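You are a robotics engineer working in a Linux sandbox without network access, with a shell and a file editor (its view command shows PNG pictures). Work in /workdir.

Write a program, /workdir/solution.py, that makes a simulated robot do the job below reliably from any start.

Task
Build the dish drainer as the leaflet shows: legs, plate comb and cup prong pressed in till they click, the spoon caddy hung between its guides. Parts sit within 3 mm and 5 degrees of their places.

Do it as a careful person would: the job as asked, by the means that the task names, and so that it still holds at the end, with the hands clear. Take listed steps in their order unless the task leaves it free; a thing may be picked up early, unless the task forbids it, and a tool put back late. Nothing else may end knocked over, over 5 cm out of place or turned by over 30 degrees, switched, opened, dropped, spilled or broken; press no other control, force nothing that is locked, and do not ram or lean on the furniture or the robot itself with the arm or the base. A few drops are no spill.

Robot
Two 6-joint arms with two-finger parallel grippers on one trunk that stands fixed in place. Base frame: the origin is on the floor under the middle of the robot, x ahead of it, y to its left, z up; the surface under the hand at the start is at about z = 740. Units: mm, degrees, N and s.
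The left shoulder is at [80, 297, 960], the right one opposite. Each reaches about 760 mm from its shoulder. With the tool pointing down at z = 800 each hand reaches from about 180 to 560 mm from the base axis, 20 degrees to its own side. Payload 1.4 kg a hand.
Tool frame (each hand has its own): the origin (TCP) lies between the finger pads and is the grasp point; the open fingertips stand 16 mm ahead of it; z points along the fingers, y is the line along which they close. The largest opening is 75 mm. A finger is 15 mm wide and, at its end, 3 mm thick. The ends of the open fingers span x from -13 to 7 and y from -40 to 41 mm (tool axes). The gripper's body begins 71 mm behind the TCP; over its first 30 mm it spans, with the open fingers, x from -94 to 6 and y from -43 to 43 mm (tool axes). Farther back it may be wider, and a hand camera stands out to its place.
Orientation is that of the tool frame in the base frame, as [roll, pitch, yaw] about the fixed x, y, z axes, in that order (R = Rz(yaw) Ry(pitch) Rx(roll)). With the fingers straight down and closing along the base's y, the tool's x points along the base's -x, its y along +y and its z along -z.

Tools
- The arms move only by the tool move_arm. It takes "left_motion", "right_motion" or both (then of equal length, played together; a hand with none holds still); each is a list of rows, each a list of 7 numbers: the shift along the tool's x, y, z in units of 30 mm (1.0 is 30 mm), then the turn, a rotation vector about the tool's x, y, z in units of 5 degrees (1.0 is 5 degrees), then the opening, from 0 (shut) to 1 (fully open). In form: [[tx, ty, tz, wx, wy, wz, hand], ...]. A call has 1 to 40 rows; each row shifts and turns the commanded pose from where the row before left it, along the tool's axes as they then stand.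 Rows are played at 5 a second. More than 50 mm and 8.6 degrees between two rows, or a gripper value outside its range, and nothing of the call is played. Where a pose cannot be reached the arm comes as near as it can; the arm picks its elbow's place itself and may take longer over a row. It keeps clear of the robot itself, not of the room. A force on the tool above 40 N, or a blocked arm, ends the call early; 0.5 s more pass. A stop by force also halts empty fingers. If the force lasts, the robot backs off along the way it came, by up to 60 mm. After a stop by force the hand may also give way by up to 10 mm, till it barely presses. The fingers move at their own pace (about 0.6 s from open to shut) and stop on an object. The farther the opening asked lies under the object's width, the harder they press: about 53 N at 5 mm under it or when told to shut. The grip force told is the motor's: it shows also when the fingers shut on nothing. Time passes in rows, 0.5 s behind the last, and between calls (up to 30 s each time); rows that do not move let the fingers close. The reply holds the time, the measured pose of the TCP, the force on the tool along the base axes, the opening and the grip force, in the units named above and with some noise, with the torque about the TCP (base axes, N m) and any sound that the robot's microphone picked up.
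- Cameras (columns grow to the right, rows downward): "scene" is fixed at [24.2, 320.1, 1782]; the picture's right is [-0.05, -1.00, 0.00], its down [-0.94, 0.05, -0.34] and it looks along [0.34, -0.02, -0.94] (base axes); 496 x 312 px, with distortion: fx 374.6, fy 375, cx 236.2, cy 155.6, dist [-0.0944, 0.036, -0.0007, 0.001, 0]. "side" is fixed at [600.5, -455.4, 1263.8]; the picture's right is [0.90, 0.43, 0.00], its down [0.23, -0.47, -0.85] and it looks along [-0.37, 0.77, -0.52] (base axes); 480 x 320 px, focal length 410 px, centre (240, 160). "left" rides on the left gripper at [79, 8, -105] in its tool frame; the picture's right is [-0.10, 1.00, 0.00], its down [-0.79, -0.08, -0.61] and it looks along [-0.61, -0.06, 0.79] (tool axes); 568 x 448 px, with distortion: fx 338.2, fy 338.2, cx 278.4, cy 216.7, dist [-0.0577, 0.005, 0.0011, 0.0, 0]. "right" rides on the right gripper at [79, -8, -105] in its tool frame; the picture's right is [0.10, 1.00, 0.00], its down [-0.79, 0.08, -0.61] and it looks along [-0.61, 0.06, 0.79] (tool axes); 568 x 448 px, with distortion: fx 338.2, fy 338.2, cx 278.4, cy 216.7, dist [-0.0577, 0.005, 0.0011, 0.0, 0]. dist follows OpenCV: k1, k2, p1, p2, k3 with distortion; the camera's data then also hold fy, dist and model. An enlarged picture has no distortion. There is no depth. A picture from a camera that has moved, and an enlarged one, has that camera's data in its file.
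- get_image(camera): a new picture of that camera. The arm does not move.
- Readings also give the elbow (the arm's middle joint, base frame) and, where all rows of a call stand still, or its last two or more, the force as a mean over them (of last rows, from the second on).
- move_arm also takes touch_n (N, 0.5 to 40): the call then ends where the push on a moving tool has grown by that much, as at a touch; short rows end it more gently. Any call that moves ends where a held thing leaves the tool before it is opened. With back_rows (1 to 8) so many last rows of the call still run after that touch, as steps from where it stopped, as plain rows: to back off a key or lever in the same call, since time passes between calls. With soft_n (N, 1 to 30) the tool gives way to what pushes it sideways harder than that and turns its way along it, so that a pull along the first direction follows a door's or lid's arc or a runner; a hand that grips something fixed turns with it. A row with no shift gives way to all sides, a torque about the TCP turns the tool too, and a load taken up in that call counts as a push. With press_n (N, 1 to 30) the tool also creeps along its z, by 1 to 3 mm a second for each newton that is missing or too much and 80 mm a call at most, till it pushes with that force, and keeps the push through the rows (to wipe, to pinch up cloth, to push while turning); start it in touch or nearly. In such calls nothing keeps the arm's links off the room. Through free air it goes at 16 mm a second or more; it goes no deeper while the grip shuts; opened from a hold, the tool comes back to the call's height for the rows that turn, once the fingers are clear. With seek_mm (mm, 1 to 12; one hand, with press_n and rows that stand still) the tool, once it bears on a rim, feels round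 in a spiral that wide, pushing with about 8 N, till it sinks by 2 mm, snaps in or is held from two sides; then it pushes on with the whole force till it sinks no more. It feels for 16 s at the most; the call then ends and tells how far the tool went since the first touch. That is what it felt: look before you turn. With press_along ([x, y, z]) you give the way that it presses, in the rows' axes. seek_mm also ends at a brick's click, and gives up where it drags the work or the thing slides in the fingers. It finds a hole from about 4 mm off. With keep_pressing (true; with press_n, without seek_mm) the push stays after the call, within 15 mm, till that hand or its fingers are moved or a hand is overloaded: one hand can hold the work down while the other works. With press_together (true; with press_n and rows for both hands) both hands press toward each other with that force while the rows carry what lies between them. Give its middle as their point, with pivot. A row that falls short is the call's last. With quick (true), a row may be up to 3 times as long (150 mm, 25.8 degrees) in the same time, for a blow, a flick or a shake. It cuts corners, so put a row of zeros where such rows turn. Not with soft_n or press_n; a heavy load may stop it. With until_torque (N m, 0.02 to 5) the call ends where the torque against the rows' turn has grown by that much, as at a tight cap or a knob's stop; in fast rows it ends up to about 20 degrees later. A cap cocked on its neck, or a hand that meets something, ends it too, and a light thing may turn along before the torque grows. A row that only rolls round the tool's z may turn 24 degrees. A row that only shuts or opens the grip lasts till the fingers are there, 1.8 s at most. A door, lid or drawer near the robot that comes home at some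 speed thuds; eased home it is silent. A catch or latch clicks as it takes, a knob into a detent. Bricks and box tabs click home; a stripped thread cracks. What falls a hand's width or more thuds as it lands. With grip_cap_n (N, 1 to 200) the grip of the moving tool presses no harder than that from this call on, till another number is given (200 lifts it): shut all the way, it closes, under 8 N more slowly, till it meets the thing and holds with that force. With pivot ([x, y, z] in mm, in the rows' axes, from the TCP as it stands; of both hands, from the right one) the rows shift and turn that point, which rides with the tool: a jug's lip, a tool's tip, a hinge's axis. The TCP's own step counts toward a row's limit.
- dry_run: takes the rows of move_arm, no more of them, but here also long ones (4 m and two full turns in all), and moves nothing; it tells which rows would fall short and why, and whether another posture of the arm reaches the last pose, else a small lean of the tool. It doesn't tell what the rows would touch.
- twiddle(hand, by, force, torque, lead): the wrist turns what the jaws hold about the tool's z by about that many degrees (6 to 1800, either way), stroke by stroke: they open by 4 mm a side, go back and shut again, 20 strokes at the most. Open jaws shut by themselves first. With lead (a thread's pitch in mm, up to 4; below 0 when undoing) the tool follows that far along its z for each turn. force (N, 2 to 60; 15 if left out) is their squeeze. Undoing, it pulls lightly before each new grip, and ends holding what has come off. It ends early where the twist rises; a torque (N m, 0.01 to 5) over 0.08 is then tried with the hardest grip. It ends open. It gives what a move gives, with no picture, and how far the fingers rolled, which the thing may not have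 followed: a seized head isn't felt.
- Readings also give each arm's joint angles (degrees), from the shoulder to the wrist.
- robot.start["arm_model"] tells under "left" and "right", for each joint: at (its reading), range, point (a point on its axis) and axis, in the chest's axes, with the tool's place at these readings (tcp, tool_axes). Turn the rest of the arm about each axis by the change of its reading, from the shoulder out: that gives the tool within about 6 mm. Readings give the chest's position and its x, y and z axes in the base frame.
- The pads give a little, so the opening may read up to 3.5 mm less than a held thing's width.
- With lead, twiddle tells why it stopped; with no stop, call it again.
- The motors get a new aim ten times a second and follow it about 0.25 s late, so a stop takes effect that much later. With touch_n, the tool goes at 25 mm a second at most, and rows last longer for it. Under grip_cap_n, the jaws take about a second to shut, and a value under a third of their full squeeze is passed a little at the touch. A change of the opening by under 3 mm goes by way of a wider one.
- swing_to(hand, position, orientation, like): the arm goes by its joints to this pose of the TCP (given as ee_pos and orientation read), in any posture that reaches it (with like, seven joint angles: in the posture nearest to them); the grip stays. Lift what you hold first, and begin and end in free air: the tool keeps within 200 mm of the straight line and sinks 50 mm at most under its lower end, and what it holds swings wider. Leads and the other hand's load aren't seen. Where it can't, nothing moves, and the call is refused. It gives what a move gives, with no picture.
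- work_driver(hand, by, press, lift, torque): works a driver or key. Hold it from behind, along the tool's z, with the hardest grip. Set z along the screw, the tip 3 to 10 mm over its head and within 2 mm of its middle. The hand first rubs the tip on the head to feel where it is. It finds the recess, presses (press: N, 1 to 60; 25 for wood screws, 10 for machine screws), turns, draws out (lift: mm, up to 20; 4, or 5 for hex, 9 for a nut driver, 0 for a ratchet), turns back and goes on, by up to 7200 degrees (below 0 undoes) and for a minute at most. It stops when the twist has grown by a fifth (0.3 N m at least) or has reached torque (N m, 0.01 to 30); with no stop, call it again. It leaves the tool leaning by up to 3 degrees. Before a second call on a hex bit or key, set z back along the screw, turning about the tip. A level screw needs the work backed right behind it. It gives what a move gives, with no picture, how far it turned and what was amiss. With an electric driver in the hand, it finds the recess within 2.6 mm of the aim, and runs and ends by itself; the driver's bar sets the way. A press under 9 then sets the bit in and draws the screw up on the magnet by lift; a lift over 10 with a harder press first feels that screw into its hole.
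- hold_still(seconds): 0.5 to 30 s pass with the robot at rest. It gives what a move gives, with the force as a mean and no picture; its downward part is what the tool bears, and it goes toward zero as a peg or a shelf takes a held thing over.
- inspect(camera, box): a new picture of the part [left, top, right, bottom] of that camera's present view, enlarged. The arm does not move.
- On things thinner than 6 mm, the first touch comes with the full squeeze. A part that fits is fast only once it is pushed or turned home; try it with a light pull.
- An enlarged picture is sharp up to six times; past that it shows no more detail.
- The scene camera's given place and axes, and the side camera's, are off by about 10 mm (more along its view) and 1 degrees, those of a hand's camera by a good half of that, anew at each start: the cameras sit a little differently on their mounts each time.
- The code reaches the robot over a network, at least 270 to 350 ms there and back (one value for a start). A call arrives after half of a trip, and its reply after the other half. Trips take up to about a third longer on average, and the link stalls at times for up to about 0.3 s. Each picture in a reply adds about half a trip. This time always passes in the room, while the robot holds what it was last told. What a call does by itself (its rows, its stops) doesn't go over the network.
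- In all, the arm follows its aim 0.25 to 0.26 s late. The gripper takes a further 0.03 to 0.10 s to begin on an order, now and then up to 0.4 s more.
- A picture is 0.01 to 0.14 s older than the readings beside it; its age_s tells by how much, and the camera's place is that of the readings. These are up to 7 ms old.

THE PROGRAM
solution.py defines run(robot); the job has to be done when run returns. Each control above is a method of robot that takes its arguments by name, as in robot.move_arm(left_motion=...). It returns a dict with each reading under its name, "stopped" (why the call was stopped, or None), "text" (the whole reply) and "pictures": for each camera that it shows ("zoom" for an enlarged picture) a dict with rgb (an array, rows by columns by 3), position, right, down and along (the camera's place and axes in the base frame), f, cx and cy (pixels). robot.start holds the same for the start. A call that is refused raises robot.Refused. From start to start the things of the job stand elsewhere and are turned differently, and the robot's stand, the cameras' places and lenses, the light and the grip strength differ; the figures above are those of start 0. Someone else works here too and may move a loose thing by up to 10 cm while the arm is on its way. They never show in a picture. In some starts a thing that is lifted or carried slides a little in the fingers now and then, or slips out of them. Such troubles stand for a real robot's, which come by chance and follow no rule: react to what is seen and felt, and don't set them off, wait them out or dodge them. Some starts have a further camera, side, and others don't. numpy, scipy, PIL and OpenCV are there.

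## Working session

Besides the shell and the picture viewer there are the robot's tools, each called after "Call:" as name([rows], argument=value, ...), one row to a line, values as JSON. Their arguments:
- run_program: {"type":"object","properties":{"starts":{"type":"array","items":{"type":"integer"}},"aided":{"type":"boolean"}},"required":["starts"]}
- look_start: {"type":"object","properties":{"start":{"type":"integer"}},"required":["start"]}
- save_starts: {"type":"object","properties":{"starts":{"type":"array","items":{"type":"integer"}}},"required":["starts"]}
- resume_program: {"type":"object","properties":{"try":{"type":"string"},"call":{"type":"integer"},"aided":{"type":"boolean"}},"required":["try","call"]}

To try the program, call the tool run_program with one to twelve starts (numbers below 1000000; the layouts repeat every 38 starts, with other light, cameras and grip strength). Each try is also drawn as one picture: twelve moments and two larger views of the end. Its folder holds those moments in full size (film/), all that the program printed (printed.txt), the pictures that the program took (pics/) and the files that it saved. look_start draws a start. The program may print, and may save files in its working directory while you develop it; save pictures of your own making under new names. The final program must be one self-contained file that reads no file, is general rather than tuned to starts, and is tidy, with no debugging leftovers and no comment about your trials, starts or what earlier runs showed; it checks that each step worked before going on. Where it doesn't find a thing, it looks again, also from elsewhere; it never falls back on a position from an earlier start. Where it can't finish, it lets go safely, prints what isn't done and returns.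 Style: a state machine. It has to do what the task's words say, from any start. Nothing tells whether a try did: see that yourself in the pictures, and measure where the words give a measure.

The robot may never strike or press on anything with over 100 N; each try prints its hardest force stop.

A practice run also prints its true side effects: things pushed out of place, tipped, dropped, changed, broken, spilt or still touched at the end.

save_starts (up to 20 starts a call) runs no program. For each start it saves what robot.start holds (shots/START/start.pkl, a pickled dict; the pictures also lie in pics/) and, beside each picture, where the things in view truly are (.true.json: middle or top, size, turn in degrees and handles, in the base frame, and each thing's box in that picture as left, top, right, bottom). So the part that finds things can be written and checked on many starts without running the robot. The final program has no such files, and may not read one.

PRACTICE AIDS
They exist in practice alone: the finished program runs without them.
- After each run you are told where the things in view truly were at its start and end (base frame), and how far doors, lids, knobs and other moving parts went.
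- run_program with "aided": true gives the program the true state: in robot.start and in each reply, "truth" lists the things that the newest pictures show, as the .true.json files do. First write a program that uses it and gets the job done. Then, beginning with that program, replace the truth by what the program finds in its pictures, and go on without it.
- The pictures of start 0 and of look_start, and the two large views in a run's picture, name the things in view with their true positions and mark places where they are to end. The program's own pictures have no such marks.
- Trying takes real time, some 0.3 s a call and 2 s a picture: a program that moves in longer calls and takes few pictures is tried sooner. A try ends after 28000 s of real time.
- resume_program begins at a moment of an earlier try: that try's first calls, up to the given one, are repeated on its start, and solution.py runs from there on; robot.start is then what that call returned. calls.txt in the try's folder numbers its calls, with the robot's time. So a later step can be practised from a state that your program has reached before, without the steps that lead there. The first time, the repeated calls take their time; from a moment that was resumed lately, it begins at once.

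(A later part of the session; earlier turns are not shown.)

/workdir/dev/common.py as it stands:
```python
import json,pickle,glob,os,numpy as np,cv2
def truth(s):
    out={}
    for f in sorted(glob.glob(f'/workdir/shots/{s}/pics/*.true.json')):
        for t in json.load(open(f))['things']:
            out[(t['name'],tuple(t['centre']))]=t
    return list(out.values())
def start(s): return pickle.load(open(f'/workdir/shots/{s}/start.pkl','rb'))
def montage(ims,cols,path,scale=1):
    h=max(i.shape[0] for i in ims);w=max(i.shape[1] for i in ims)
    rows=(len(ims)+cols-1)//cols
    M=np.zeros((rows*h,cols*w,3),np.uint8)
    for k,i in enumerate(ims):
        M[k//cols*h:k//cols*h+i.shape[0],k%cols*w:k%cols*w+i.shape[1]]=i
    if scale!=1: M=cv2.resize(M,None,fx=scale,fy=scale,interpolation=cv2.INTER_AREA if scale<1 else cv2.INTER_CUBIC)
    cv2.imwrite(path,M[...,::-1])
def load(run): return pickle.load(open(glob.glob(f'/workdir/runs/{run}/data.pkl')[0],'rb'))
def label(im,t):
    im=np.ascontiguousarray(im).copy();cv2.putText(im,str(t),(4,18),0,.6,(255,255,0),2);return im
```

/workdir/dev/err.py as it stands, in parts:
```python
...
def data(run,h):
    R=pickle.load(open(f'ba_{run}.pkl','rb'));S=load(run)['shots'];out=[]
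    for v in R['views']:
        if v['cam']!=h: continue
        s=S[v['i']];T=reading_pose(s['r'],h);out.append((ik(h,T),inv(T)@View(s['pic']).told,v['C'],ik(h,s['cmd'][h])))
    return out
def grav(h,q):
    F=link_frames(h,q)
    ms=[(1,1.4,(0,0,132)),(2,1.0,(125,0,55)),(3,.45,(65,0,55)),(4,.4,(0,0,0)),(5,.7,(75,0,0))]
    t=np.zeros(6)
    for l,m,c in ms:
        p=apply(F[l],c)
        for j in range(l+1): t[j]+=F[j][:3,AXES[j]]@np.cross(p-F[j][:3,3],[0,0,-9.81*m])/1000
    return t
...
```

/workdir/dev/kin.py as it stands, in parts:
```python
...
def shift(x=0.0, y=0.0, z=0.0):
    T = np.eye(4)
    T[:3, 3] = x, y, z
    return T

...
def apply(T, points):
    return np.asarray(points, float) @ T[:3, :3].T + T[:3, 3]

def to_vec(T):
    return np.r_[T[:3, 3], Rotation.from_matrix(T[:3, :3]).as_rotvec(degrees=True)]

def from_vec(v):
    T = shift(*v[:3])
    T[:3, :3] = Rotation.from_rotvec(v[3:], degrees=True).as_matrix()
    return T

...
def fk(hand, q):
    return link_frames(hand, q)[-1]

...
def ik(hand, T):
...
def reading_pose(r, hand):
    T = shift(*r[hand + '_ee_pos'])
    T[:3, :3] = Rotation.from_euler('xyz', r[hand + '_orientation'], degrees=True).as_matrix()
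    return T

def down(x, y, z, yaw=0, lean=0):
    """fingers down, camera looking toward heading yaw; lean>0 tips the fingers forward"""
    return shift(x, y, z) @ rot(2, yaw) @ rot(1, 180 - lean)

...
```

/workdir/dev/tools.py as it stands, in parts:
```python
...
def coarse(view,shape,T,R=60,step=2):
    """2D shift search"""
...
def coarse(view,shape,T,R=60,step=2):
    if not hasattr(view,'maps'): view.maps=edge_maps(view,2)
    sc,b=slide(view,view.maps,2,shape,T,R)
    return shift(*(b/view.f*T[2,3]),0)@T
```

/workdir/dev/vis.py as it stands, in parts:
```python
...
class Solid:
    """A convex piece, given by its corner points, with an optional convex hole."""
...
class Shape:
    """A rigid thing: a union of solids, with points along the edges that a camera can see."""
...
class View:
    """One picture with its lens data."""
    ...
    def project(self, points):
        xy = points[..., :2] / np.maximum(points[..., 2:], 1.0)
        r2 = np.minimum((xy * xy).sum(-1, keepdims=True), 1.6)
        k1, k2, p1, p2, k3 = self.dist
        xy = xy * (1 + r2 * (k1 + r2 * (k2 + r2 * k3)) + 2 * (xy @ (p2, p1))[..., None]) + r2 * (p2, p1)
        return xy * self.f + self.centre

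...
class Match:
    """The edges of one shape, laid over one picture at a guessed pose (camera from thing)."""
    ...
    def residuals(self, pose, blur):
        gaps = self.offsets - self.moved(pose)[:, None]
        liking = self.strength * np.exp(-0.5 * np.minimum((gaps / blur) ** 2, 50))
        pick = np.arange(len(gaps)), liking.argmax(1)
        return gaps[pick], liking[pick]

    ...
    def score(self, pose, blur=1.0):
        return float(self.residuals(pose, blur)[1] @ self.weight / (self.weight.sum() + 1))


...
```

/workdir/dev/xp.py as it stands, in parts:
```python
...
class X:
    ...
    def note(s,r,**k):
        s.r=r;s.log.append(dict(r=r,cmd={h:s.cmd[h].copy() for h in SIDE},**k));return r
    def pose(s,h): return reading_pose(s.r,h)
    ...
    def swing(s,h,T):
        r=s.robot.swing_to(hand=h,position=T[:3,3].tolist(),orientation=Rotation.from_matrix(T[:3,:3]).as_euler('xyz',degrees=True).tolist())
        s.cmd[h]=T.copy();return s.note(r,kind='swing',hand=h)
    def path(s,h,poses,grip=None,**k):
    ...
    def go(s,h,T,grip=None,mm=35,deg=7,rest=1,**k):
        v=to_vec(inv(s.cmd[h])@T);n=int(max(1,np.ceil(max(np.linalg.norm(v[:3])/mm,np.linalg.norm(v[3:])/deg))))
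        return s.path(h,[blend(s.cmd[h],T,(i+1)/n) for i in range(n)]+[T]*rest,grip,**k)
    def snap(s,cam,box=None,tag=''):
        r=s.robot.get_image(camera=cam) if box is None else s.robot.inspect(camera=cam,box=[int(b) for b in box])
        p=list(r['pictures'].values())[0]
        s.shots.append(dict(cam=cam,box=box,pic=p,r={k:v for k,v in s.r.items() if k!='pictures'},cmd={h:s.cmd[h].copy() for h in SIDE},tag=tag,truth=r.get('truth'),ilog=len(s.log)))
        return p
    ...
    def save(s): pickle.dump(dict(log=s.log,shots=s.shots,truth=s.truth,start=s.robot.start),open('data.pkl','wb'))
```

```bash
cd /workdir/dev; export OPENBLAS_NUM_THREADS=1; cat > err2.py <<'E'
from err import *
for run,h in (('006_start11','left'),('006_start16','left'),('006_start11','right'),('006_start16','right')):
    D=data(run,h);X0=from_vec(np.mean([to_vec(d[1]) for d in D],0));G=np.array([grav(h,d[0]) for d in D])
    def err(x):
        return np.array([to_vec(inv(shift(*x[12:15])@fk(h,q+x[6:12]+g*x[15:21]+x[21:27]*(c-q)))@C@inv(X0@from_vec(x[:6]))) for (q,_,C,c),g in zip(D,G)])
    for name,a,b,c,d in (('off+base',5,30,1e-4,1e-4),('+grav',5,30,1,1e-4),('+dir',5,30,1,1)):
        sig=np.r_[[a]*3,[.5]*3,[3]*6,[b]*3,np.array([.2,.2,.2,1,1,1])*c,[d]*6]
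        x=least_squares(lambda x:np.r_[(err(x)/[.5,.5,.5,.1,.1,.1]).ravel(),x/sig],np.zeros(27),loss='soft_l1',x_scale=sig,f_scale=2).x
        print(run,h,name,'res',np.median(abs(err(x)),0)*1.48)
        if name!='off+base':print('    X',x[:6],'off',x[6:12],'base',x[12:15],'g',x[16:20],'dir',x[21:])
E
python3 err2.py
```

```text
006_start11 left off+base res [0.75 0.66 0.55 0.17 0.14 0.11]
006_start11 left +grav res [0.82 0.7  0.52 0.15 0.11 0.12]
    X [ 1.56 -0.47 -3.77 -0.13 -0.07  0.02] off [-0.49 -0.16 -1.52  2.62  1.79 -0.83] base [ 9.63 -1.09 -2.83] g [0.03 0.23 0.5  0.64] dir [-0. -0.  0. -0.  0.  0.]
006_start11 left +dir res [0.57 0.47 0.43 0.16 0.11 0.09]
    X [ 1.45 -0.73 -3.8  -0.13 -0.06  0.  ] off [-0.49 -0.19 -0.57  2.49  1.79 -0.81] base [ 9.9  -1.08 -2.16] g [0.03 0.08 0.53 0.59] dir [-0.72 -0.07 -0.02 -0.05 -0.04 -0.08]
006_start16 left off+base res [0.93 0.78 1.15 0.25 0.23 0.23]
006_start16 left +grav res [0.76 0.56 0.68 0.29 0.25 0.23]
    X [  6.34   2.99 -12.82  -0.01   0.04   0.29] off [-0.04 -0.87 -1.3   5.1   1.12 -2.41] base [21.11 -1.47 -3.54] g [0.08 0.23 0.99 0.96] dir [-0. -0.  0. -0. -0. -0.]
006_start16 left +dir res [0.57 0.49 0.56 0.25 0.26 0.16]
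    X [  6.17   3.67 -13.44  -0.     0.07   0.25] off [-0.02 -0.98 -0.98  5.15  1.12 -2.37] base [21.24 -1.42 -4.48] g [0.09 0.18 0.9  0.59] dir [-0.8  -0.09 -0.01 -0.06 -0.27 -0.06]
006_start11 right off+base res [0.83 0.56 0.4  0.12 0.11 0.07]
006_start11 right +grav res [0.74 0.49 0.48 0.13 0.08 0.06]
    X [-2.55  4.25 10.46 -0.17 -0.37 -0.22] off [ 0.09 -0.24 -0.79 -0.48 -0.77 -0.48] base [-3.75  1.98 -3.13] g [ 0.04  0.07  0.23 -0.9 ] dir [-0. -0.  0. -0.  0. -0.]
006_start11 right +dir res [0.5  0.44 0.37 0.13 0.09 0.06]
    X [-2.62  4.54 10.13 -0.17 -0.37 -0.22] off [ 0.07 -0.25 -0.87 -0.41 -0.77 -0.49] base [-3.78  2.15 -3.82] g [ 0.04  0.07  0.22 -0.94] dir [-0.48 -0.03 -0.04 -0.03 -0.02 -0.04]
006_start16 right off+base res [0.65 0.45 0.36 0.09 0.09 0.13]
006_start16 right +grav res [0.7  0.29 0.39 0.09 0.07 0.13]
    X [-6.12  0.08 13.07 -0.28 -0.14  0.03] off [ 0.23 -0.54 -0.24  3.1  -1.48 -0.29] base [11.27  2.49 -4.59] g [ 0.03 -0.01  0.59 -0.37] dir [-0. -0.  0. -0. -0.  0.]
006_start16 right +dir res [0.4  0.24 0.25 0.09 0.09 0.07]
    X [-6.21  0.57 12.74 -0.31 -0.12  0.04] off [ 0.3  -0.54 -0.04  3.14 -1.5  -0.26] base [11.15  2.39 -5.28] g [ 0.03 -0.06  0.6  -0.55] dir [-0.72 -0.08 -0.04 -0.02 -0.15 -0.04]
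```

```bash
cd /workdir/dev; export OPENBLAS_NUM_THREADS=1
cat > baf.py <<'E'
from tools import *
from scipy.spatial import cKDTree
P=dict(z0=16,f0=5,b0=-3,o0=2.6,z1=13.5,f1=6.5,b1=-6,o1=3.3,z2=-8,f2=6.5,b2=-22,o2=7.5,i2=0,z3=-20,f3=6.5,b3=-33,o3=13,i3=.6,z4=-38,f4=6.5,b4=-53,o4=21,i4=2,i0=0)
def finger(p,k):
    sec=lambda j:[(x,k*y,p[f'z{j}']) for x in (p[f'f{j}'],p[f'b{j}']) for y in (p.get(f'i{j}',p['i0']),p[f'o{j}'])]
    s=Shape([Solid(sec(j)+sec(j+1)) for j in range(4)],1.5)
    keep=(abs(s.along[:,2])>.1)|(s.points[:,2]>p['z0']-.1)
    for a in ('points','along','n1','n2','sharp','length','hollow'): setattr(s,a,getattr(s,a)[keep])
    s.sharp[:]=False;return s
XK={('006_start11','left'):[1.45,-0.73,-3.8,-0.13,-0.06,0],('006_start16','left'):[6.17,3.67,-13.44,0,0.07,0.25],('006_start11','right'):[-2.62,4.54,10.13,-0.17,-0.37,-0.22],('006_start16','right'):[-6.21,0.57,12.74,-0.31,-0.12,0.04]}
G={}
for run in ('006_start11','006_start16','007_start0','007_start33','007_start36'):
    S=pickle.load(open(f"../runs/{run}/{'data' if '006' in run else 'grip'}.pkl",'rb'))['shots']
    for h in SIDE:
        L=[s for s in S if s['cam']==h and s['tag'] in('tray','fing','fingz')][:10]
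        X0=from_vec(np.mean([to_vec(inv(reading_pose(s['r'],h))@View(s['pic']).told) for s in L],0))
        g=dict(X0=X0,V=[(View(s['pic']),s['r'][h+'_grip_width']) for s in L])
        g['prior']=X0@from_vec(XK.get((run,h),np.zeros(6)));g['X']=g['prior'].copy();g['L']=30/np.array([1,1,1,.05,.05,.05] if (run,h) in XK else [30,30,30,1,1,1])**2
        if (run,h) not in XK:
            from scipy.optimize import least_squares
            v,w=g['V'][2];obs=[v.project(coarse(v,finger(P,k),inv(X0)@shift(y=k*w/2),40)[:3,3]) for k in (-1,1)]
            x=least_squares(lambda x:np.ravel([v.project((inv(X0@shift(*x))@shift(y=k*w/2))[:3,3])-o for k,o in zip((-1,1),obs)]),np.zeros(3)).x;g['X']=X0@shift(*x)
        G[run,h]=g
pk=[k for k in P if k not in('z1','z3','z4')];n=len(pk)
for reach,blur in ((10,5),(10,4),(8,3),(8,3),(6,2),(6,2),(5,1.5),(4,1),(4,1)):
    F={k:finger(P,k) for k in(-1,1)};dP={}
    for k in F:
        L=[]
        for a in pk:
            s2=finger({**P,a:P[a]+.002},k);d,j=cKDTree(s2.points).query(F[k].points);e=(s2.points[j]-F[k].points)/.002;e[d>.02]=0;L.append(e)
        dP[k]=np.array(L)
    N=n+6*len(G);H=np.zeros((N,N));b=np.zeros(N);H[:n,:n]=np.eye(n)*3;sc=[]
    for i,g in enumerate(G.values()):
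        c=np.r_[:n,n+6*i:n+6*i+6];H[c[n:],c[n:]]+=g['L'];b[c[n:]]+=g['L']*to_vec(inv(g['X'])@g['prior']);s=[]
        for v,w in g['V']:
            for k in F:
                T=inv(g['X'])@shift(y=k*w/2);m=Match(v,F[k],T,reach,[(F[-k],inv(g['X'])@shift(y=-k*w/2),1)])
                p=apply(T,m.points);u=m.normals*v.f/p[:,2:];u=np.c_[u,-(u*p[:,:2]).sum(1)/p[:,2]]@T[:3,:3]
                J=np.c_[np.einsum('kni,ni->nk',dP[k][:,m.index],u),-np.c_[u,np.radians(np.cross(m.points,u))]@adj(inv(T))]
                r,l=m.residuals(T,blur);W=J.T*l*m.weight/blur**2;H[np.ix_(c,c)]+=W@J;b[c]+=W@r;s.append(m.score(T))
        sc.append(np.mean(s))
    x=np.linalg.solve(H,b)
    for i,a in enumerate(pk):P[a]=round(float(P[a]+x[i]),2)
    for i,g in enumerate(G.values()):g['X']=g['X']@from_vec(x[n+6*i:][:6])
    print(np.array(sc))
print(P)
for k,g in G.items():print(k,to_vec(inv(g['X0'])@g['X']),to_vec(inv(g['prior'])@g['X'])[:3],to_vec(g['X0'])[:3],[w for v,w in g['V']][:8:2])
E
python3 baf.py
```

```text
[0.36 0.25 0.32 0.28 0.31 0.29 0.3  0.2  0.28 0.27]
[0.49 0.32 0.55 0.43 0.42 0.42 0.42 0.36 0.37 0.37]
[0.64 0.39 0.58 0.58 0.49 0.55 0.49 0.42 0.5  0.47]
[0.66 0.52 0.58 0.61 0.5  0.58 0.54 0.46 0.54 0.52]
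[0.66 0.57 0.56 0.61 0.52 0.58 0.55 0.47 0.55 0.52]
[0.66 0.6  0.57 0.61 0.52 0.59 0.56 0.49 0.55 0.52]
[0.67 0.61 0.58 0.62 0.54 0.6  0.57 0.5  0.56 0.53]
[0.67 0.62 0.58 0.63 0.54 0.61 0.57 0.51 0.56 0.54]
[0.67 0.63 0.59 0.63 0.54 0.61 0.58 0.52 0.57 0.54]
{'z0': 13.7, 'f0': 4.43, 'b0': -2.91, 'o0': 1.91, 'z1': 13.5, 'f1': 6.85, 'b1': -6.38, 'o1': 2.14, 'z2': -11.12, 'f2': 7.17, 'b2': -26.36, 'o2': 6.21, 'i2': 0.45, 'z3': -20, 'f3': 7.84, 'b3': -34.55, 'o3': 8.33, 'i3': 1.19, 'z4': -38, 'f4': 7.91, 'b4': -49.32, 'o4': 16.01, 'i4': 1.98, 'i0': 0.1}
('006_start11', 'left') [ 1.56 -0.37 -4.16 -0.13 -0.06 -0.  ] [ 0.11  0.36 -0.36] [  79.56    7.91 -105.43] [75.1, 45.1, 0.0]
('006_start11', 'right') [-2.39  3.25 10.99 -0.16 -0.37 -0.21] [ 0.24 -1.29  0.86] [  80.21   -7.97 -105.34] [75.1, 45.1, 0.0, 75.1]
('006_start16', 'left') [  6.01   4.83 -13.84  -0.01   0.07   0.25] [-0.16  1.16 -0.4 ] [  78.79    7.91 -104.85] [75.0, 44.9, 0.0]
('006_start16', 'right') [-5.93  0.69 12.14 -0.31 -0.12  0.03] [ 0.27  0.12 -0.6 ] [  78.54   -7.16 -104.74] [75.0, 44.9, 0.0, 75.0]
('007_start0', 'left') [ 2.88  4.09 -3.85  0.16  0.14  0.04] [ 2.88  4.09 -3.85] [  79.59    7.43 -105.1 ] [74.9, 50.0, 24.8, 0.0]
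('007_start0', 'right') [-0.39 -4.77  3.9   0.12 -0.18  0.21] [-0.39 -4.77  3.9 ] [  78.93   -8.7  -104.86] [74.9, 50.0, 24.8, 0.0]
('007_start33', 'left') [ 3.95 -3.99 -4.42  0.28  0.11  0.63] [ 3.95 -3.99 -4.42] [  78.35    7.86 -104.86] [74.9, 50.0, 24.8, 0.0]
('007_start33', 'right') [ 0.79 -1.58 16.37 -0.38  0.49  0.54] [ 0.79 -1.58 16.37] [  78.39   -6.74 -105.09] [74.9, 50.0, 24.8, 0.0]
('007_start36', 'left') [  0.65  -0.31 -13.78   0.05   0.07  -0.05] [  0.65  -0.31 -13.78] [  78.71    8.14 -104.98] [75.1, 50.0, 25.0, 0.0]
('007_start36', 'right') [ 1.99 -0.94 -5.47 -0.19 -0.01 -0.08] [ 1.99 -0.94 -5.47] [  79.67   -6.85 -105.15] [75.1, 50.0, 25.0, 0.0]
```

```bash
cd /workdir/dev
cat > ../solution.py <<'E'
import sys;sys.path.insert(0,'/workdir/dev')
from xp import *
def run(robot):
    x=X(robot);h='right';rng=np.random.default_rng(0)
    try:
        for name in ('plain','iter','dith1','dith2','dith3'):
            E=[]
            for k in range(7):
                T=down(420+rng.uniform(-15,15),-300+rng.uniform(-15,15),890+rng.uniform(-15,15),0,10);q=ik(h,T)
                x.go(h,T,grip=0,rest=2)
                if name=='iter':
                    for i in range(3): x.go(h,fk(h,ik(h,x.cmd[h])+q-ik(h,x.pose(h))),rest=1)
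                elif name!='plain':
                    A=np.array([.5,1.3,1,.9,.9,.9])
                    s={'dith1':[1.5,-1.3,1.1,-.9,.7,-.5,.3,0],'dith2':[1,1,-.8,-.8,.6,.6,-.45,-.45,.3,.3,0],'dith3':[.9,-.8,.7,-.6,.5,-.4,.3,-.2,0]}[name]
                    x.path(h,[fk(h,q+A*a) for a in s])
                E.append(np.r_[x.pose(h)[:3,3]-T[:3,3],ik(h,x.pose(h))-q])
            print(name,'mean',np.round(np.mean(E,0),2).tolist(),'std',np.round(np.std(E,0),2).tolist())
        x.swing(h,down(300,-400,960));h='left'
        def rep(t):
            r=x.r;print(t,'cmd',x.cmd[h][:3,3],'pos',x.pose(h)[:3,3],'dq',np.round(ik(h,x.cmd[h])-ik(h,x.pose(h)),2).tolist(),r[h+'_contact_force'],r.get(h+'_mean force'),r[h+'_moment'],[k for k in r if not k.startswith(('left_','right_','chest','left joints')) and k not in('text','time','stopped','pictures')])
        for X0,lean in ((400,0),(530,30)):
            x.swing(h,down(X0,135,830,-20,lean));x.go(h,down(X0,135,780,-20,lean),grip=0,rest=3);rep('free')
            for z in list(range(770,725,-5)):
                x.go(h,down(X0,135,z,-20,lean),rest=3);rep(z)
                if x.r['stopped'] or x.r[h+'_contact_force'][2]>25: break
            x.note(robot.hold_still(seconds=3));rep('hold')
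            x.go(h,down(X0,135,790,-20,lean),rest=3);rep('up')
            x.go(h,down(X0,135,740,-20,lean),mm=3,touch_n=6);rep('touch')
            x.go(h,down(X0,135,790,-20,lean),rest=3);rep('up')
            x.go(h,down(X0,135,770,-20,lean),rest=3)
            x.go(h,x.cmd[h],rest=15,press_n=15);rep('press')
            x.go(h,x.cmd[h],rest=3);rep('after')
            x.go(h,shift(z=50)@x.cmd[h],rest=3);rep('up')
    finally: x.save()
E
```

```text
(no output)
```

Call:
run_program(starts=[11])

```text
start 11: the program crashed; ended at 52 s after 37 calls; force stops 0; side effects: none; picture: runs/008_start11/film.png
truly, at the start (base frame, mm): drainer drip pan middle [462.0, 125.0, 751.0], turned 11.0 degrees; drainer basket middle [431.0, 432.0, 772.0], turned -147.0 degrees; spoon caddy middle [398.0, -232.0, 782.0], turned -94.0 degrees; drainer leg middle [375.0, -80.0, 784.0], turned 86.0 degrees; drainer leg middle [370.0, -139.0, 784.0], turned 86.0 degrees; drainer leg middle [434.0, -84.0, 784.0], turned 86.0 degrees; drainer leg middle [430.0, -144.0, 784.0], turned 86.0 degrees; plate comb middle [522.0, -125.0, 771.0], turned -94.0 degrees; cup prong middle [513.0, -245.0, 787.0], turned 86.0 degrees; yellow parts tray middle [449.0, -165.0, 750.0], turned -94.0 degrees
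truly, at the end (base frame, mm): drainer drip pan middle [462.0, 125.0, 751.0], turned 11.0 degrees; drainer basket middle [431.0, 432.0, 772.0], turned -147.0 degrees; spoon caddy middle [398.0, -232.0, 782.0], turned -94.0 degrees; drainer leg middle [375.0, -80.0, 784.0], turned 86.0 degrees; drainer leg middle [370.0, -139.0, 784.0], turned 86.0 degrees; drainer leg middle [434.0, -84.0, 784.0], turned 86.0 degrees; drainer leg middle [430.0, -144.0, 784.0], turned 86.0 degrees; plate comb middle [522.0, -125.0, 771.0], turned -94.0 degrees; cup prong middle [513.0, -245.0, 787.0], turned 86.0 degrees; yellow parts tray middle [449.0, -165.0, 750.0], turned -94.0 degrees
plain mean [-1.78, 0.38, -0.13, -0.01, -0.22, 0.34, 0.05, 0.16, -0.01] std [2.44, 0.84, 3.81, 0.2, 0.66, 0.47, 0.2, 0.27, 0.35]
iter mean [0.34, 0.08, 0.76, 0.05, -0.11, -0.03, -0.02, -0.07, -0.02] std [0.78, 0.34, 1.67, 0.07, 0.22, 0.28, 0.22, 0.09, 0.2]
Traceback (most recent call last):
  File "solution.py", line 16, in run
    x.path(h,[fk(h,q+A*a) for a in s])
    ~~~~~~^^^^^^^^^^^^^^^^^^^^^^^^^^^^
  File "/workdir/dev/xp.py", line 24, in path
    r=s.note(s.robot.move_arm(**{h+'_motion':np.array(rows).tolist()},**k),kind='move',hand=h,opts=k)
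             ~~~~~~~~~~~~~~~~^^^^^^^^^^^^^^^^^^^^^^^^^^^^^^^^^^^^^^^^^^^^^
Refused: row 2 steps farther than a row can; nothing moved
```

```bash
cd /workdir; cut -c1-330 runs/008_start11/printed.txt
```

```text
plain mean [-1.78, 0.38, -0.13, -0.01, -0.22, 0.34, 0.05, 0.16, -0.01] std [2.44, 0.84, 3.81, 0.2, 0.66, 0.47, 0.2, 0.27, 0.35]
iter mean [0.34, 0.08, 0.76, 0.05, -0.11, -0.03, -0.02, -0.07, -0.02] std [0.78, 0.34, 1.67, 0.07, 0.22, 0.28, 0.22, 0.09, 0.2]
Traceback (most recent call last):
  File "solution.py", line 16, in run
    x.path(h,[fk(h,q+A*a) for a in s])
    ~~~~~~^^^^^^^^^^^^^^^^^^^^^^^^^^^^
  File "/workdir/dev/xp.py", line 24, in path
    r=s.note(s.robot.move_arm(**{h+'_motion':np.array(rows).tolist()},**k),kind='move',hand=h,opts=k)
             ~~~~~~~~~~~~~~~~^^^^^^^^^^^^^^^^^^^^^^^^^^^^^^^^^^^^^^^^^^^^^
Refused: row 2 steps farther than a row can; nothing moved
```

```bash
cd /workdir; python3 - <<'E'
s=open('solution.py').read()
s=s.replace("('plain','iter','dith1','dith2','dith3')","('play','dith2','dith3')").replace("np.array([.5,1.3,1,.9,.9,.9])","np.array([.5,1.5,-1.3,.6,-.7,.8])")
s=s.replace("""                elif name!='plain':""","""                elif name=='play':
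                    d=np.array([.18,.6,.42,.18,.25,.3]);b=np.array([0,.15,-.2,0,0,0])
                    for i in range(3):
                        q0=ik(h,x.pose(h));e=q-q0;c=q+b+d*np.sign(e)*(abs(e)>.06)
                        x.go(h,fk(h,c),rest=1);q1=ik(h,x.pose(h))
                        if k<3: print('   e',e.round(2).tolist(),'->',(q-q1).round(2).tolist(),'lag',(c-q1).round(2).tolist())
                elif name!='plain':""")
open('solution.py','w').write(s)
E
```

```text
(no output)
```

Call:
run_program(starts=[11])

```text
start 11: the program ran to its end; ended at 182 s after 95 calls; force stops 0; side effects: none; picture: runs/009_start11/film.png
truly, at the start (base frame, mm): drainer drip pan middle [462.0, 125.0, 751.0], turned 11.0 degrees; drainer basket middle [431.0, 432.0, 772.0], turned -147.0 degrees; spoon caddy middle [398.0, -232.0, 782.0], turned -94.0 degrees; drainer leg middle [375.0, -80.0, 784.0], turned 86.0 degrees; drainer leg middle [370.0, -139.0, 784.0], turned 86.0 degrees; drainer leg middle [434.0, -84.0, 784.0], turned 86.0 degrees; drainer leg middle [430.0, -144.0, 784.0], turned 86.0 degrees; plate comb middle [522.0, -125.0, 771.0], turned -94.0 degrees; cup prong middle [513.0, -245.0, 787.0], turned 86.0 degrees; yellow parts tray middle [449.0, -165.0, 750.0], turned -94.0 degrees
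truly, at the end (base frame, mm): drainer drip pan middle [496.0, 115.0, 751.0], turned 8.0 degrees; drainer basket middle [431.0, 432.0, 772.0], turned -147.0 degrees; spoon caddy middle [398.0, -232.0, 782.0], turned -94.0 degrees; drainer leg middle [375.0, -80.0, 784.0], turned 86.0 degrees; drainer leg middle [370.0, -139.0, 784.0], turned 86.0 degrees; drainer leg middle [434.0, -84.0, 784.0], turned 86.0 degrees; drainer leg middle [430.0, -144.0, 784.0], turned 86.0 degrees; plate comb middle [522.0, -125.0, 771.0], turned -94.0 degrees; cup prong middle [513.0, -245.0, 787.0], turned 86.0 degrees; drainer leaflet middle [747.0, 161.0, 873.0], turned -86.0 degrees; yellow parts tray middle [449.0, -165.0, 750.0], turned -94.0 degrees
.23] [0.5, -0.3, 0.8] [0.33, -0.19, 0.87] [0.03, 0.0, 0.0] []
765 cmd [530. 135. 765.] pos [532.3 135.  770.8] dq [-0.1, 0.56, 0.37, -0.53, 0.01, 0.17] [-1.0, -1.7, 0.4] [-0.5, -0.14, 1.22] [-0.01, 0.01, 0.0] []
760 cmd [530. 135. 760.] pos [532.8 134.4 766.7] dq [-0.05, 0.73, 0.18, -0.21, -0.02, 0.22] [-0.7, -0.1, 1.8] [-0.07, 0.08, 1.2] [0.0, 0.03, 0.04] []
755 cmd [530. 135. 755.] pos [532.8 134.4 766.3] dq [-0.06, 1.34, 0.29, -0.93, 0.04, 0.12] [-1.0, 0.7, 4.1] [-1.19, 0.42, 3.86] [0.0, 0.08, -0.02] []
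750 cmd [530. 135. 750.] pos [535.2 133.6 766. ] dq [-0.06, 1.84, 0.39, -0.93, -0.01, 0.21] [-1.0, 0.0, 4.8] [-1.26, 0.28, 4.35] [0.04, 0.07, 0.05] []
745 cmd [530. 135. 745.] pos [537.6 132.6 766. ] dq [-0.05, 2.36, 0.52, -0.98, 0.04, 0.14] [-2.3, 0.7, 6.6] [-2.06, 0.71, 5.79] [0.04, 0.05, -0.01] []
740 cmd [530. 135. 740.] pos [541.1 130.9 765.8] dq [-0.0, 2.84, 0.49, -0.43, 0.02, 0.19] [-2.3, 0.9, 6.9] [-3.03, 1.03, 6.9] [0.04, 0.08, 0.02] []
735 cmd [530. 135. 735.] pos [545.6 130.  765.4] dq [-0.08, 3.21, 0.54, 0.24, 0.08, 0.12] [-4.0, 1.8, 8.5] [-3.59, 1.07, 8.95] [0.02, 0.08, 0.0] []
730 cmd [530. 135. 730.] pos [548.6 128.9 765.2] dq [-0.08, 3.62, 0.82, 0.16, 0.08, 0.13] [-4.6, 1.0, 10.1] [-4.58, 1.32, 10.26] [0.04, 0.08, 0.06] []
hold cmd [530. 135. 730.] pos [548.8 128.8 765.2] dq [-0.08, 3.58, 0.9, 0.12, 0.08, 0.13] [-4.5, 1.6, 10.5] [-4.5, 1.27, 10.32] [0.06, 0.05, 0.0] []
up cmd [530. 135. 790.] pos [524.4 137.6 779.1] dq [-0.08, -1.03, -0.46, -0.01, -0.02, 0.18] [0.3, -0.6, -2.1] [0.26, -0.03, -1.38] [0.02, 0.0, 0.03] []
STOP stopped in row 15 (left hand): the force on the tool changed by as much as was asked; the commanded pose now lies on the row's line, as far along as the tool got
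touch cmd [534.  134.  767.4] pos [534.  134.  767.4] dq [0.0, 0.0, 0.0, 0.0, 0.0, 0.0] [-0.3, -0.3, 0.4] None [0.01, -0.01, 0.03] ['stopped in row 15 (left hand)']
up cmd [530. 135. 790.] pos [523.8 136.5 777.7] dq [0.06, -1.28, -0.3, -0.12, 0.01, 0.13] [0.1, 1.3, -0.6] [0.15, 0.04, -1.07] [-0.04, -0.01, 0.0] []
press cmd [530. 135. 770.] pos [569.8 120.  765. ] dq [0.11, -6.2, 8.8, 1.8, -0.07, 0.21] [-5.4, 2.4, 11.9] [-5.4, 1.98, 8.25] [0.01, 0.1, 0.01] []
after cmd [530. 135. 770.] pos [569.8 119.9 765. ] dq [0.13, -6.21, 8.81, 1.8, -0.08, 0.22] [-4.5, 2.3, 11.7] [-4.77, 1.83, 10.84] [0.03, 0.09, -0.01] []
up cmd [530. 135. 820.] pos [552.3 126.3 768.1] dq [0.08, -10.53, 6.1, 4.23, 0.01, 0.15] [1.7, -0.5, -1.0] [1.06, -0.73, -0.97] [-0.02, -0.03, -0.01] []
```

```bash
cd /workdir; sed 's/, / /g; s/  */ /g' runs/009_start11/printed.txt | cut -c1-260
```

```text
 e [0.22 0.66 -0.62 -0.15 -0.37 0.42] -> [0.08 -0.23 0.09 -0.06 -0.33 0.18] lag [0.26 0.52 -0.53 -0.24 -0.58 0.48]
 e [0.08 -0.23 0.09 -0.06 -0.33 0.18] -> [0.03 0.08 -0.38 0.5 -0.19 -0.07] lag [0.21 -0.37 -0.16 0.32 -0.44 0.23]
 e [0.03 0.08 -0.38 0.5 -0.19 -0.07] -> [0.1 -0.02 -0.3 0.21 0.05 0.3] lag [0.1 0.73 -0.92 0.39 -0.2 -0.0]
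 e [0.35 -0.47 0.15 0.53 -0.27 0.44] -> [0.07 -0.18 -0.16 -0.06 0.09 -0.03] lag [0.25 -0.63 0.06 0.12 -0.16 0.27]
 e [0.07 -0.18 -0.16 -0.06 0.09 -0.03] -> [0.03 -0.07 0.31 -0.14 -0.1 0.03] lag [0.21 -0.52 -0.31 -0.32 0.15 0.03]
 e [0.03 -0.07 0.31 -0.14 -0.1 0.03] -> [0.19 0.06 -0.02 0.27 -0.11 0.09] lag [0.19 -0.39 0.2 0.09 -0.36 0.09]
 e [-0.02 0.96 -1.13 0.16 -0.06 -0.22] -> [-0.05 0.01 -0.31 -0.01 0.09 0.05] lag [-0.05 0.76 -0.93 0.17 -0.16 -0.25]
 e [-0.05 0.01 -0.31 -0.01 0.09 0.05] -> [-0.11 -0.08 0.05 0.04 0.0 -0.01] lag [-0.11 0.07 -0.57 0.04 0.25 -0.01]
 e [-0.11 -0.08 0.05 0.04 0.0 -0.01] -> [0.06 -0.04 -0.02 0.06 -0.01 0.06] lag [-0.12 -0.49 -0.22 0.06 -0.01 0.06]
play mean [0.04 -0.32 -0.91 -0.02 0.16 -0.01 -0.05 -0.06 -0.05] std [0.84 0.52 0.79 0.1 0.14 0.18 0.15 0.09 0.12]
dith2 mean [-0.4 0.01 -1.14 0.01 0.12 0.1 -0.06 -0.03 0.03] std [0.76 0.26 0.58 0.06 0.1 0.2 0.13 0.08 0.08]
dith3 mean [-0.89 -0.34 -1.32 -0.07 0.15 0.1 0.04 0.06 -0.1] std [0.45 0.35 0.35 0.06 0.14 0.16 0.12 0.1 0.12]
free cmd [400. 135. 780.] pos [402.2 135.4 784. ] dq [-0.23 0.74 -0.17 0.14 0.03 0.17] [0.5 -0.7 0.6] [0.23 -0.23 0.47] [0.0 0.04 0.06] []
770 cmd [400. 135. 770.] pos [402.8 135.1 775. ] dq [-0.22 0.74 0.08 -0.12 0.03 0.08] [-0.9 0.3 1.2] [-0.61 0.46 0.99] [0.0 0.04 0.0] []
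765 cmd [400. 135. 765.] pos [403.5 135.1 770.4] dq [-0.25 0.77 0.16 -0.12 0.03 0.04] [0.0 0.0 0.7] [-0.22 -0.03 1.3] [-0.03 -0.01 0.01] []
760 cmd [400. 135. 760.] pos [403.5 134.6 765.3] dq [-0.19 0.73 0.2 -0.13 0.02 0.11] [0.6 -0.5 0.8] [-0.07 0.41 0.7] [-0.02 0.03 0.01] []
755 cmd [400. 135. 755.] pos [403.9 134.6 759.8] dq [-0.22 0.53 0.43 -0.26 0.03 0.08] [-1.1 -0.1 1.8] [0.13 0.03 0.88] [0.05 0.01 0.03] []
750 cmd [400. 135. 750.] pos [404.1 134.4 759.3] dq [-0.2 1.15 0.51 -0.85 0.02 0.1] [0.4 -0.2 3.7] [0.44 0.16 3.81] [-0.01 0.05 -0.01] []
745 cmd [400. 135. 745.] pos [404. 134.4 759. ] dq [-0.2 1.78 0.59 -1.56 0.02 0.1] [0.3 0.0 6.3] [-0.17 0.13 6.08] [-0.01 -0.01 0.03] []
740 cmd [400. 135. 740.] pos [403.9 134.2 758.6] dq [-0.16 2.39 0.67 -2.26 0.03 0.04] [0.9 -0.1 8.2] [0.48 -0.05 8.34] [0.02 0.0 -0.01] []
735 cmd [400. 135. 735.] pos [403.9 133.9 757.9] dq [-0.12 2.95 0.77 -2.92 0.02 0.08] [-1.8 1.0 9.5] [-1.01 0.62 10.34] [-0.01 -0.03 0.01] []
730 cmd [400. 135. 730.] pos [403.9 133.9 757.5] dq [-0.12 3.59 0.82 -3.6 0.02 0.08] [-1.1 0.4 12.6] [-1.73 0.85 12.16] [-0.02 -0.04 0.04] []
hold cmd [400. 135. 730.] pos [404. 133.9 757.5] dq [-0.13 3.57 0.85 -3.61 0.03 0.07] [-1.9 1.2 11.8] [-1.69 1.2 12.17] [-0.01 -0.06 0.04] []
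up cmd [400. 135. 790.] pos [395.9 137.6 784.1] dq [-0.1 -0.62 -0.62 0.23 -0.01 0.1] [-0.6 -0.4 -0.8] [0.13 -0.1 -1.03] [0.0 0.01 0.01] []
STOP stopped in row 17 (left hand): the force on the tool changed by as much as was asked; the commanded pose now lies on the row's line as far along as the tool got
touch cmd [402.6 135. 760.1] pos [402.6 135. 760.1] dq [0.0 0.0 0.0 0.0 0.0 0.0] [-0.3 0.2 1.9] None [0.02 0.01 -0.02] ['stopped in row 17 (left hand)']
up cmd [400. 135. 790.] pos [397.8 136.6 784. ] dq [-0.1 -0.68 -0.45 0.53 0.06 -0.0] [-1.0 -0.8 0.6] [-0.23 0.43 -0.36] [-0.04 0.0 -0.02] []
press cmd [400. 135. 770.] pos [404.8 133.2 757.2] dq [-0.07 -1.81 0.14 2.48 0.03 -0.07] [-1.8 1.6 15.8] [-1.69 1.25 10.11] [0.0 -0.05 0.05] []
after cmd [400. 135. 770.] pos [404.8 133.2 757.2] dq [-0.07 -1.81 0.14 2.48 0.03 -0.07] [-3.4 1.7 14.5] [-2.14 1.56 14.35] [-0.03 -0.07 0.02] []
up cmd [400. 135. 820.] pos [397.4 136.3 768.7] dq [-0.0 -5.67 -3.13 7.9 -0.02 -0.0] [0.9 0.4 -0.2] [1.08 -0.45 -1.15] [0.05 -0.05 -0.02] []
free cmd [530. 135. 780.] pos [532.2 134.7 787.3] dq [-0.07 0.81 0.22 -0.43 0.04 0.11] [0.2 0.1 0.4] [-0.11 -0.17 0.82] [0.02 0.03 -0.02] []
770 cmd [530. 135. 770.] pos [532.3 134.4 775.8] dq [-0.03 0.57 0.32 -0.38 -0.03 0.23] [0.5 -0.3 0.8] [0.33 -0.19 0.87] [0.03 0.0 0.0] []
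765 cmd [530. 135. 765.] pos [532.3 135. 770.8] dq [-0.1 0.56 0.37 -0.53 0.01 0.17] [-1.0 -1.7 0.4] [-0.5 -0.14 1.22] [-0.01 0.01 0.0] []
760 cmd [530. 135. 760.] pos [532.8 134.4 766.7] dq [-0.05 0.73 0.18 -0.21 -0.02 0.22] [-0.7 -0.1 1.8] [-0.07 0.08 1.2] [0.0 0.03 0.04] []
755 cmd [530. 135. 755.] pos [532.8 134.4 766.3] dq [-0.06 1.34 0.29 -0.93 0.04 0.12] [-1.0 0.7 4.1] [-1.19 0.42 3.86] [0.0 0.08 -0.02] []
750 cmd [530. 135. 750.] pos [535.2 133.6 766. ] dq [-0.06 1.84 0.39 -0.93 -0.01 0.21] [-1.0 0.0 4.8] [-1.26 0.28 4.35] [0.04 0.07 0.05] []
745 cmd [530. 135. 745.] pos [537.6 132.6 766. ] dq [-0.05 2.36 0.52 -0.98 0.04 0.14] [-2.3 0.7 6.6] [-2.06 0.71 5.79] [0.04 0.05 -0.01] []
740 cmd [530. 135. 740.] pos [541.1 130.9 765.8] dq [-0.0 2.84 0.49 -0.43 0.02 0.19] [-2.3 0.9 6.9] [-3.03 1.03 6.9] [0.04 0.08 0.02] []
735 cmd [530. 135. 735.] pos [545.6 130. 765.4] dq [-0.08 3.21 0.54 0.24 0.08 0.12] [-4.0 1.8 8.5] [-3.59 1.07 8.95] [0.02 0.08 0.0] []
730 cmd [530. 135. 730.] pos [548.6 128.9 765.2] dq [-0.08 3.62 0.82 0.16 0.08 0.13] [-4.6 1.0 10.1] [-4.58 1.32 10.26] [0.04 0.08 0.06] []
hold cmd [530. 135. 730.] pos [548.8 128.8 765.2] dq [-0.08 3.58 0.9 0.12 0.08 0.13] [-4.5 1.6 10.5] [-4.5 1.27 10.32] [0.06 0.05 0.0] []
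up cmd [530. 135. 790.] pos [524.4 137.6 779.1] dq [-0.08 -1.03 -0.46 -0.01 -0.02 0.18] [0.3 -0.6 -2.1] [0.26 -0.03 -1.38] [0.02 0.0 0.03] []
STOP stopped in row 15 (left hand): the force on the tool changed by as much as was asked; the commanded pose now lies on the row's line as far along as the tool got
touch cmd [534. 134. 767.4] pos [534. 134. 767.4] dq [0.0 0.0 0.0 0.0 0.0 0.0] [-0.3 -0.3 0.4] None [0.01 -0.01 0.03] ['stopped in row 15 (left hand)']
up cmd [530. 135. 790.] pos [523.8 136.5 777.7] dq [0.06 -1.28 -0.3 -0.12 0.01 0.13] [0.1 1.3 -0.6] [0.15 0.04 -1.07] [-0.04 -0.01 0.0] []
press cmd [530. 135. 770.] pos [569.8 120. 765. ] dq [0.11 -6.2 8.8 1.8 -0.07 0.21] [-5.4 2.4 11.9] [-5.4 1.98 8.25] [0.01 0.1 0.01] []
after cmd [530. 135. 770.] pos [569.8 119.9 765. ] dq [0.13 -6.21 8.81 1.8 -0.08 0.22] [-4.5 2.3 11.7] [-4.77 1.83 10.84] [0.03 0.09 -0.01] []
up cmd [530. 135. 820.] pos [552.3 126.3 768.1] dq [0.08 -10.53 6.1 4.23 0.01 0.15] [1.7 -0.5 -1.0] [1.06 -0.73 -0.97] [-0.02 -0.03 -0.01] []
```

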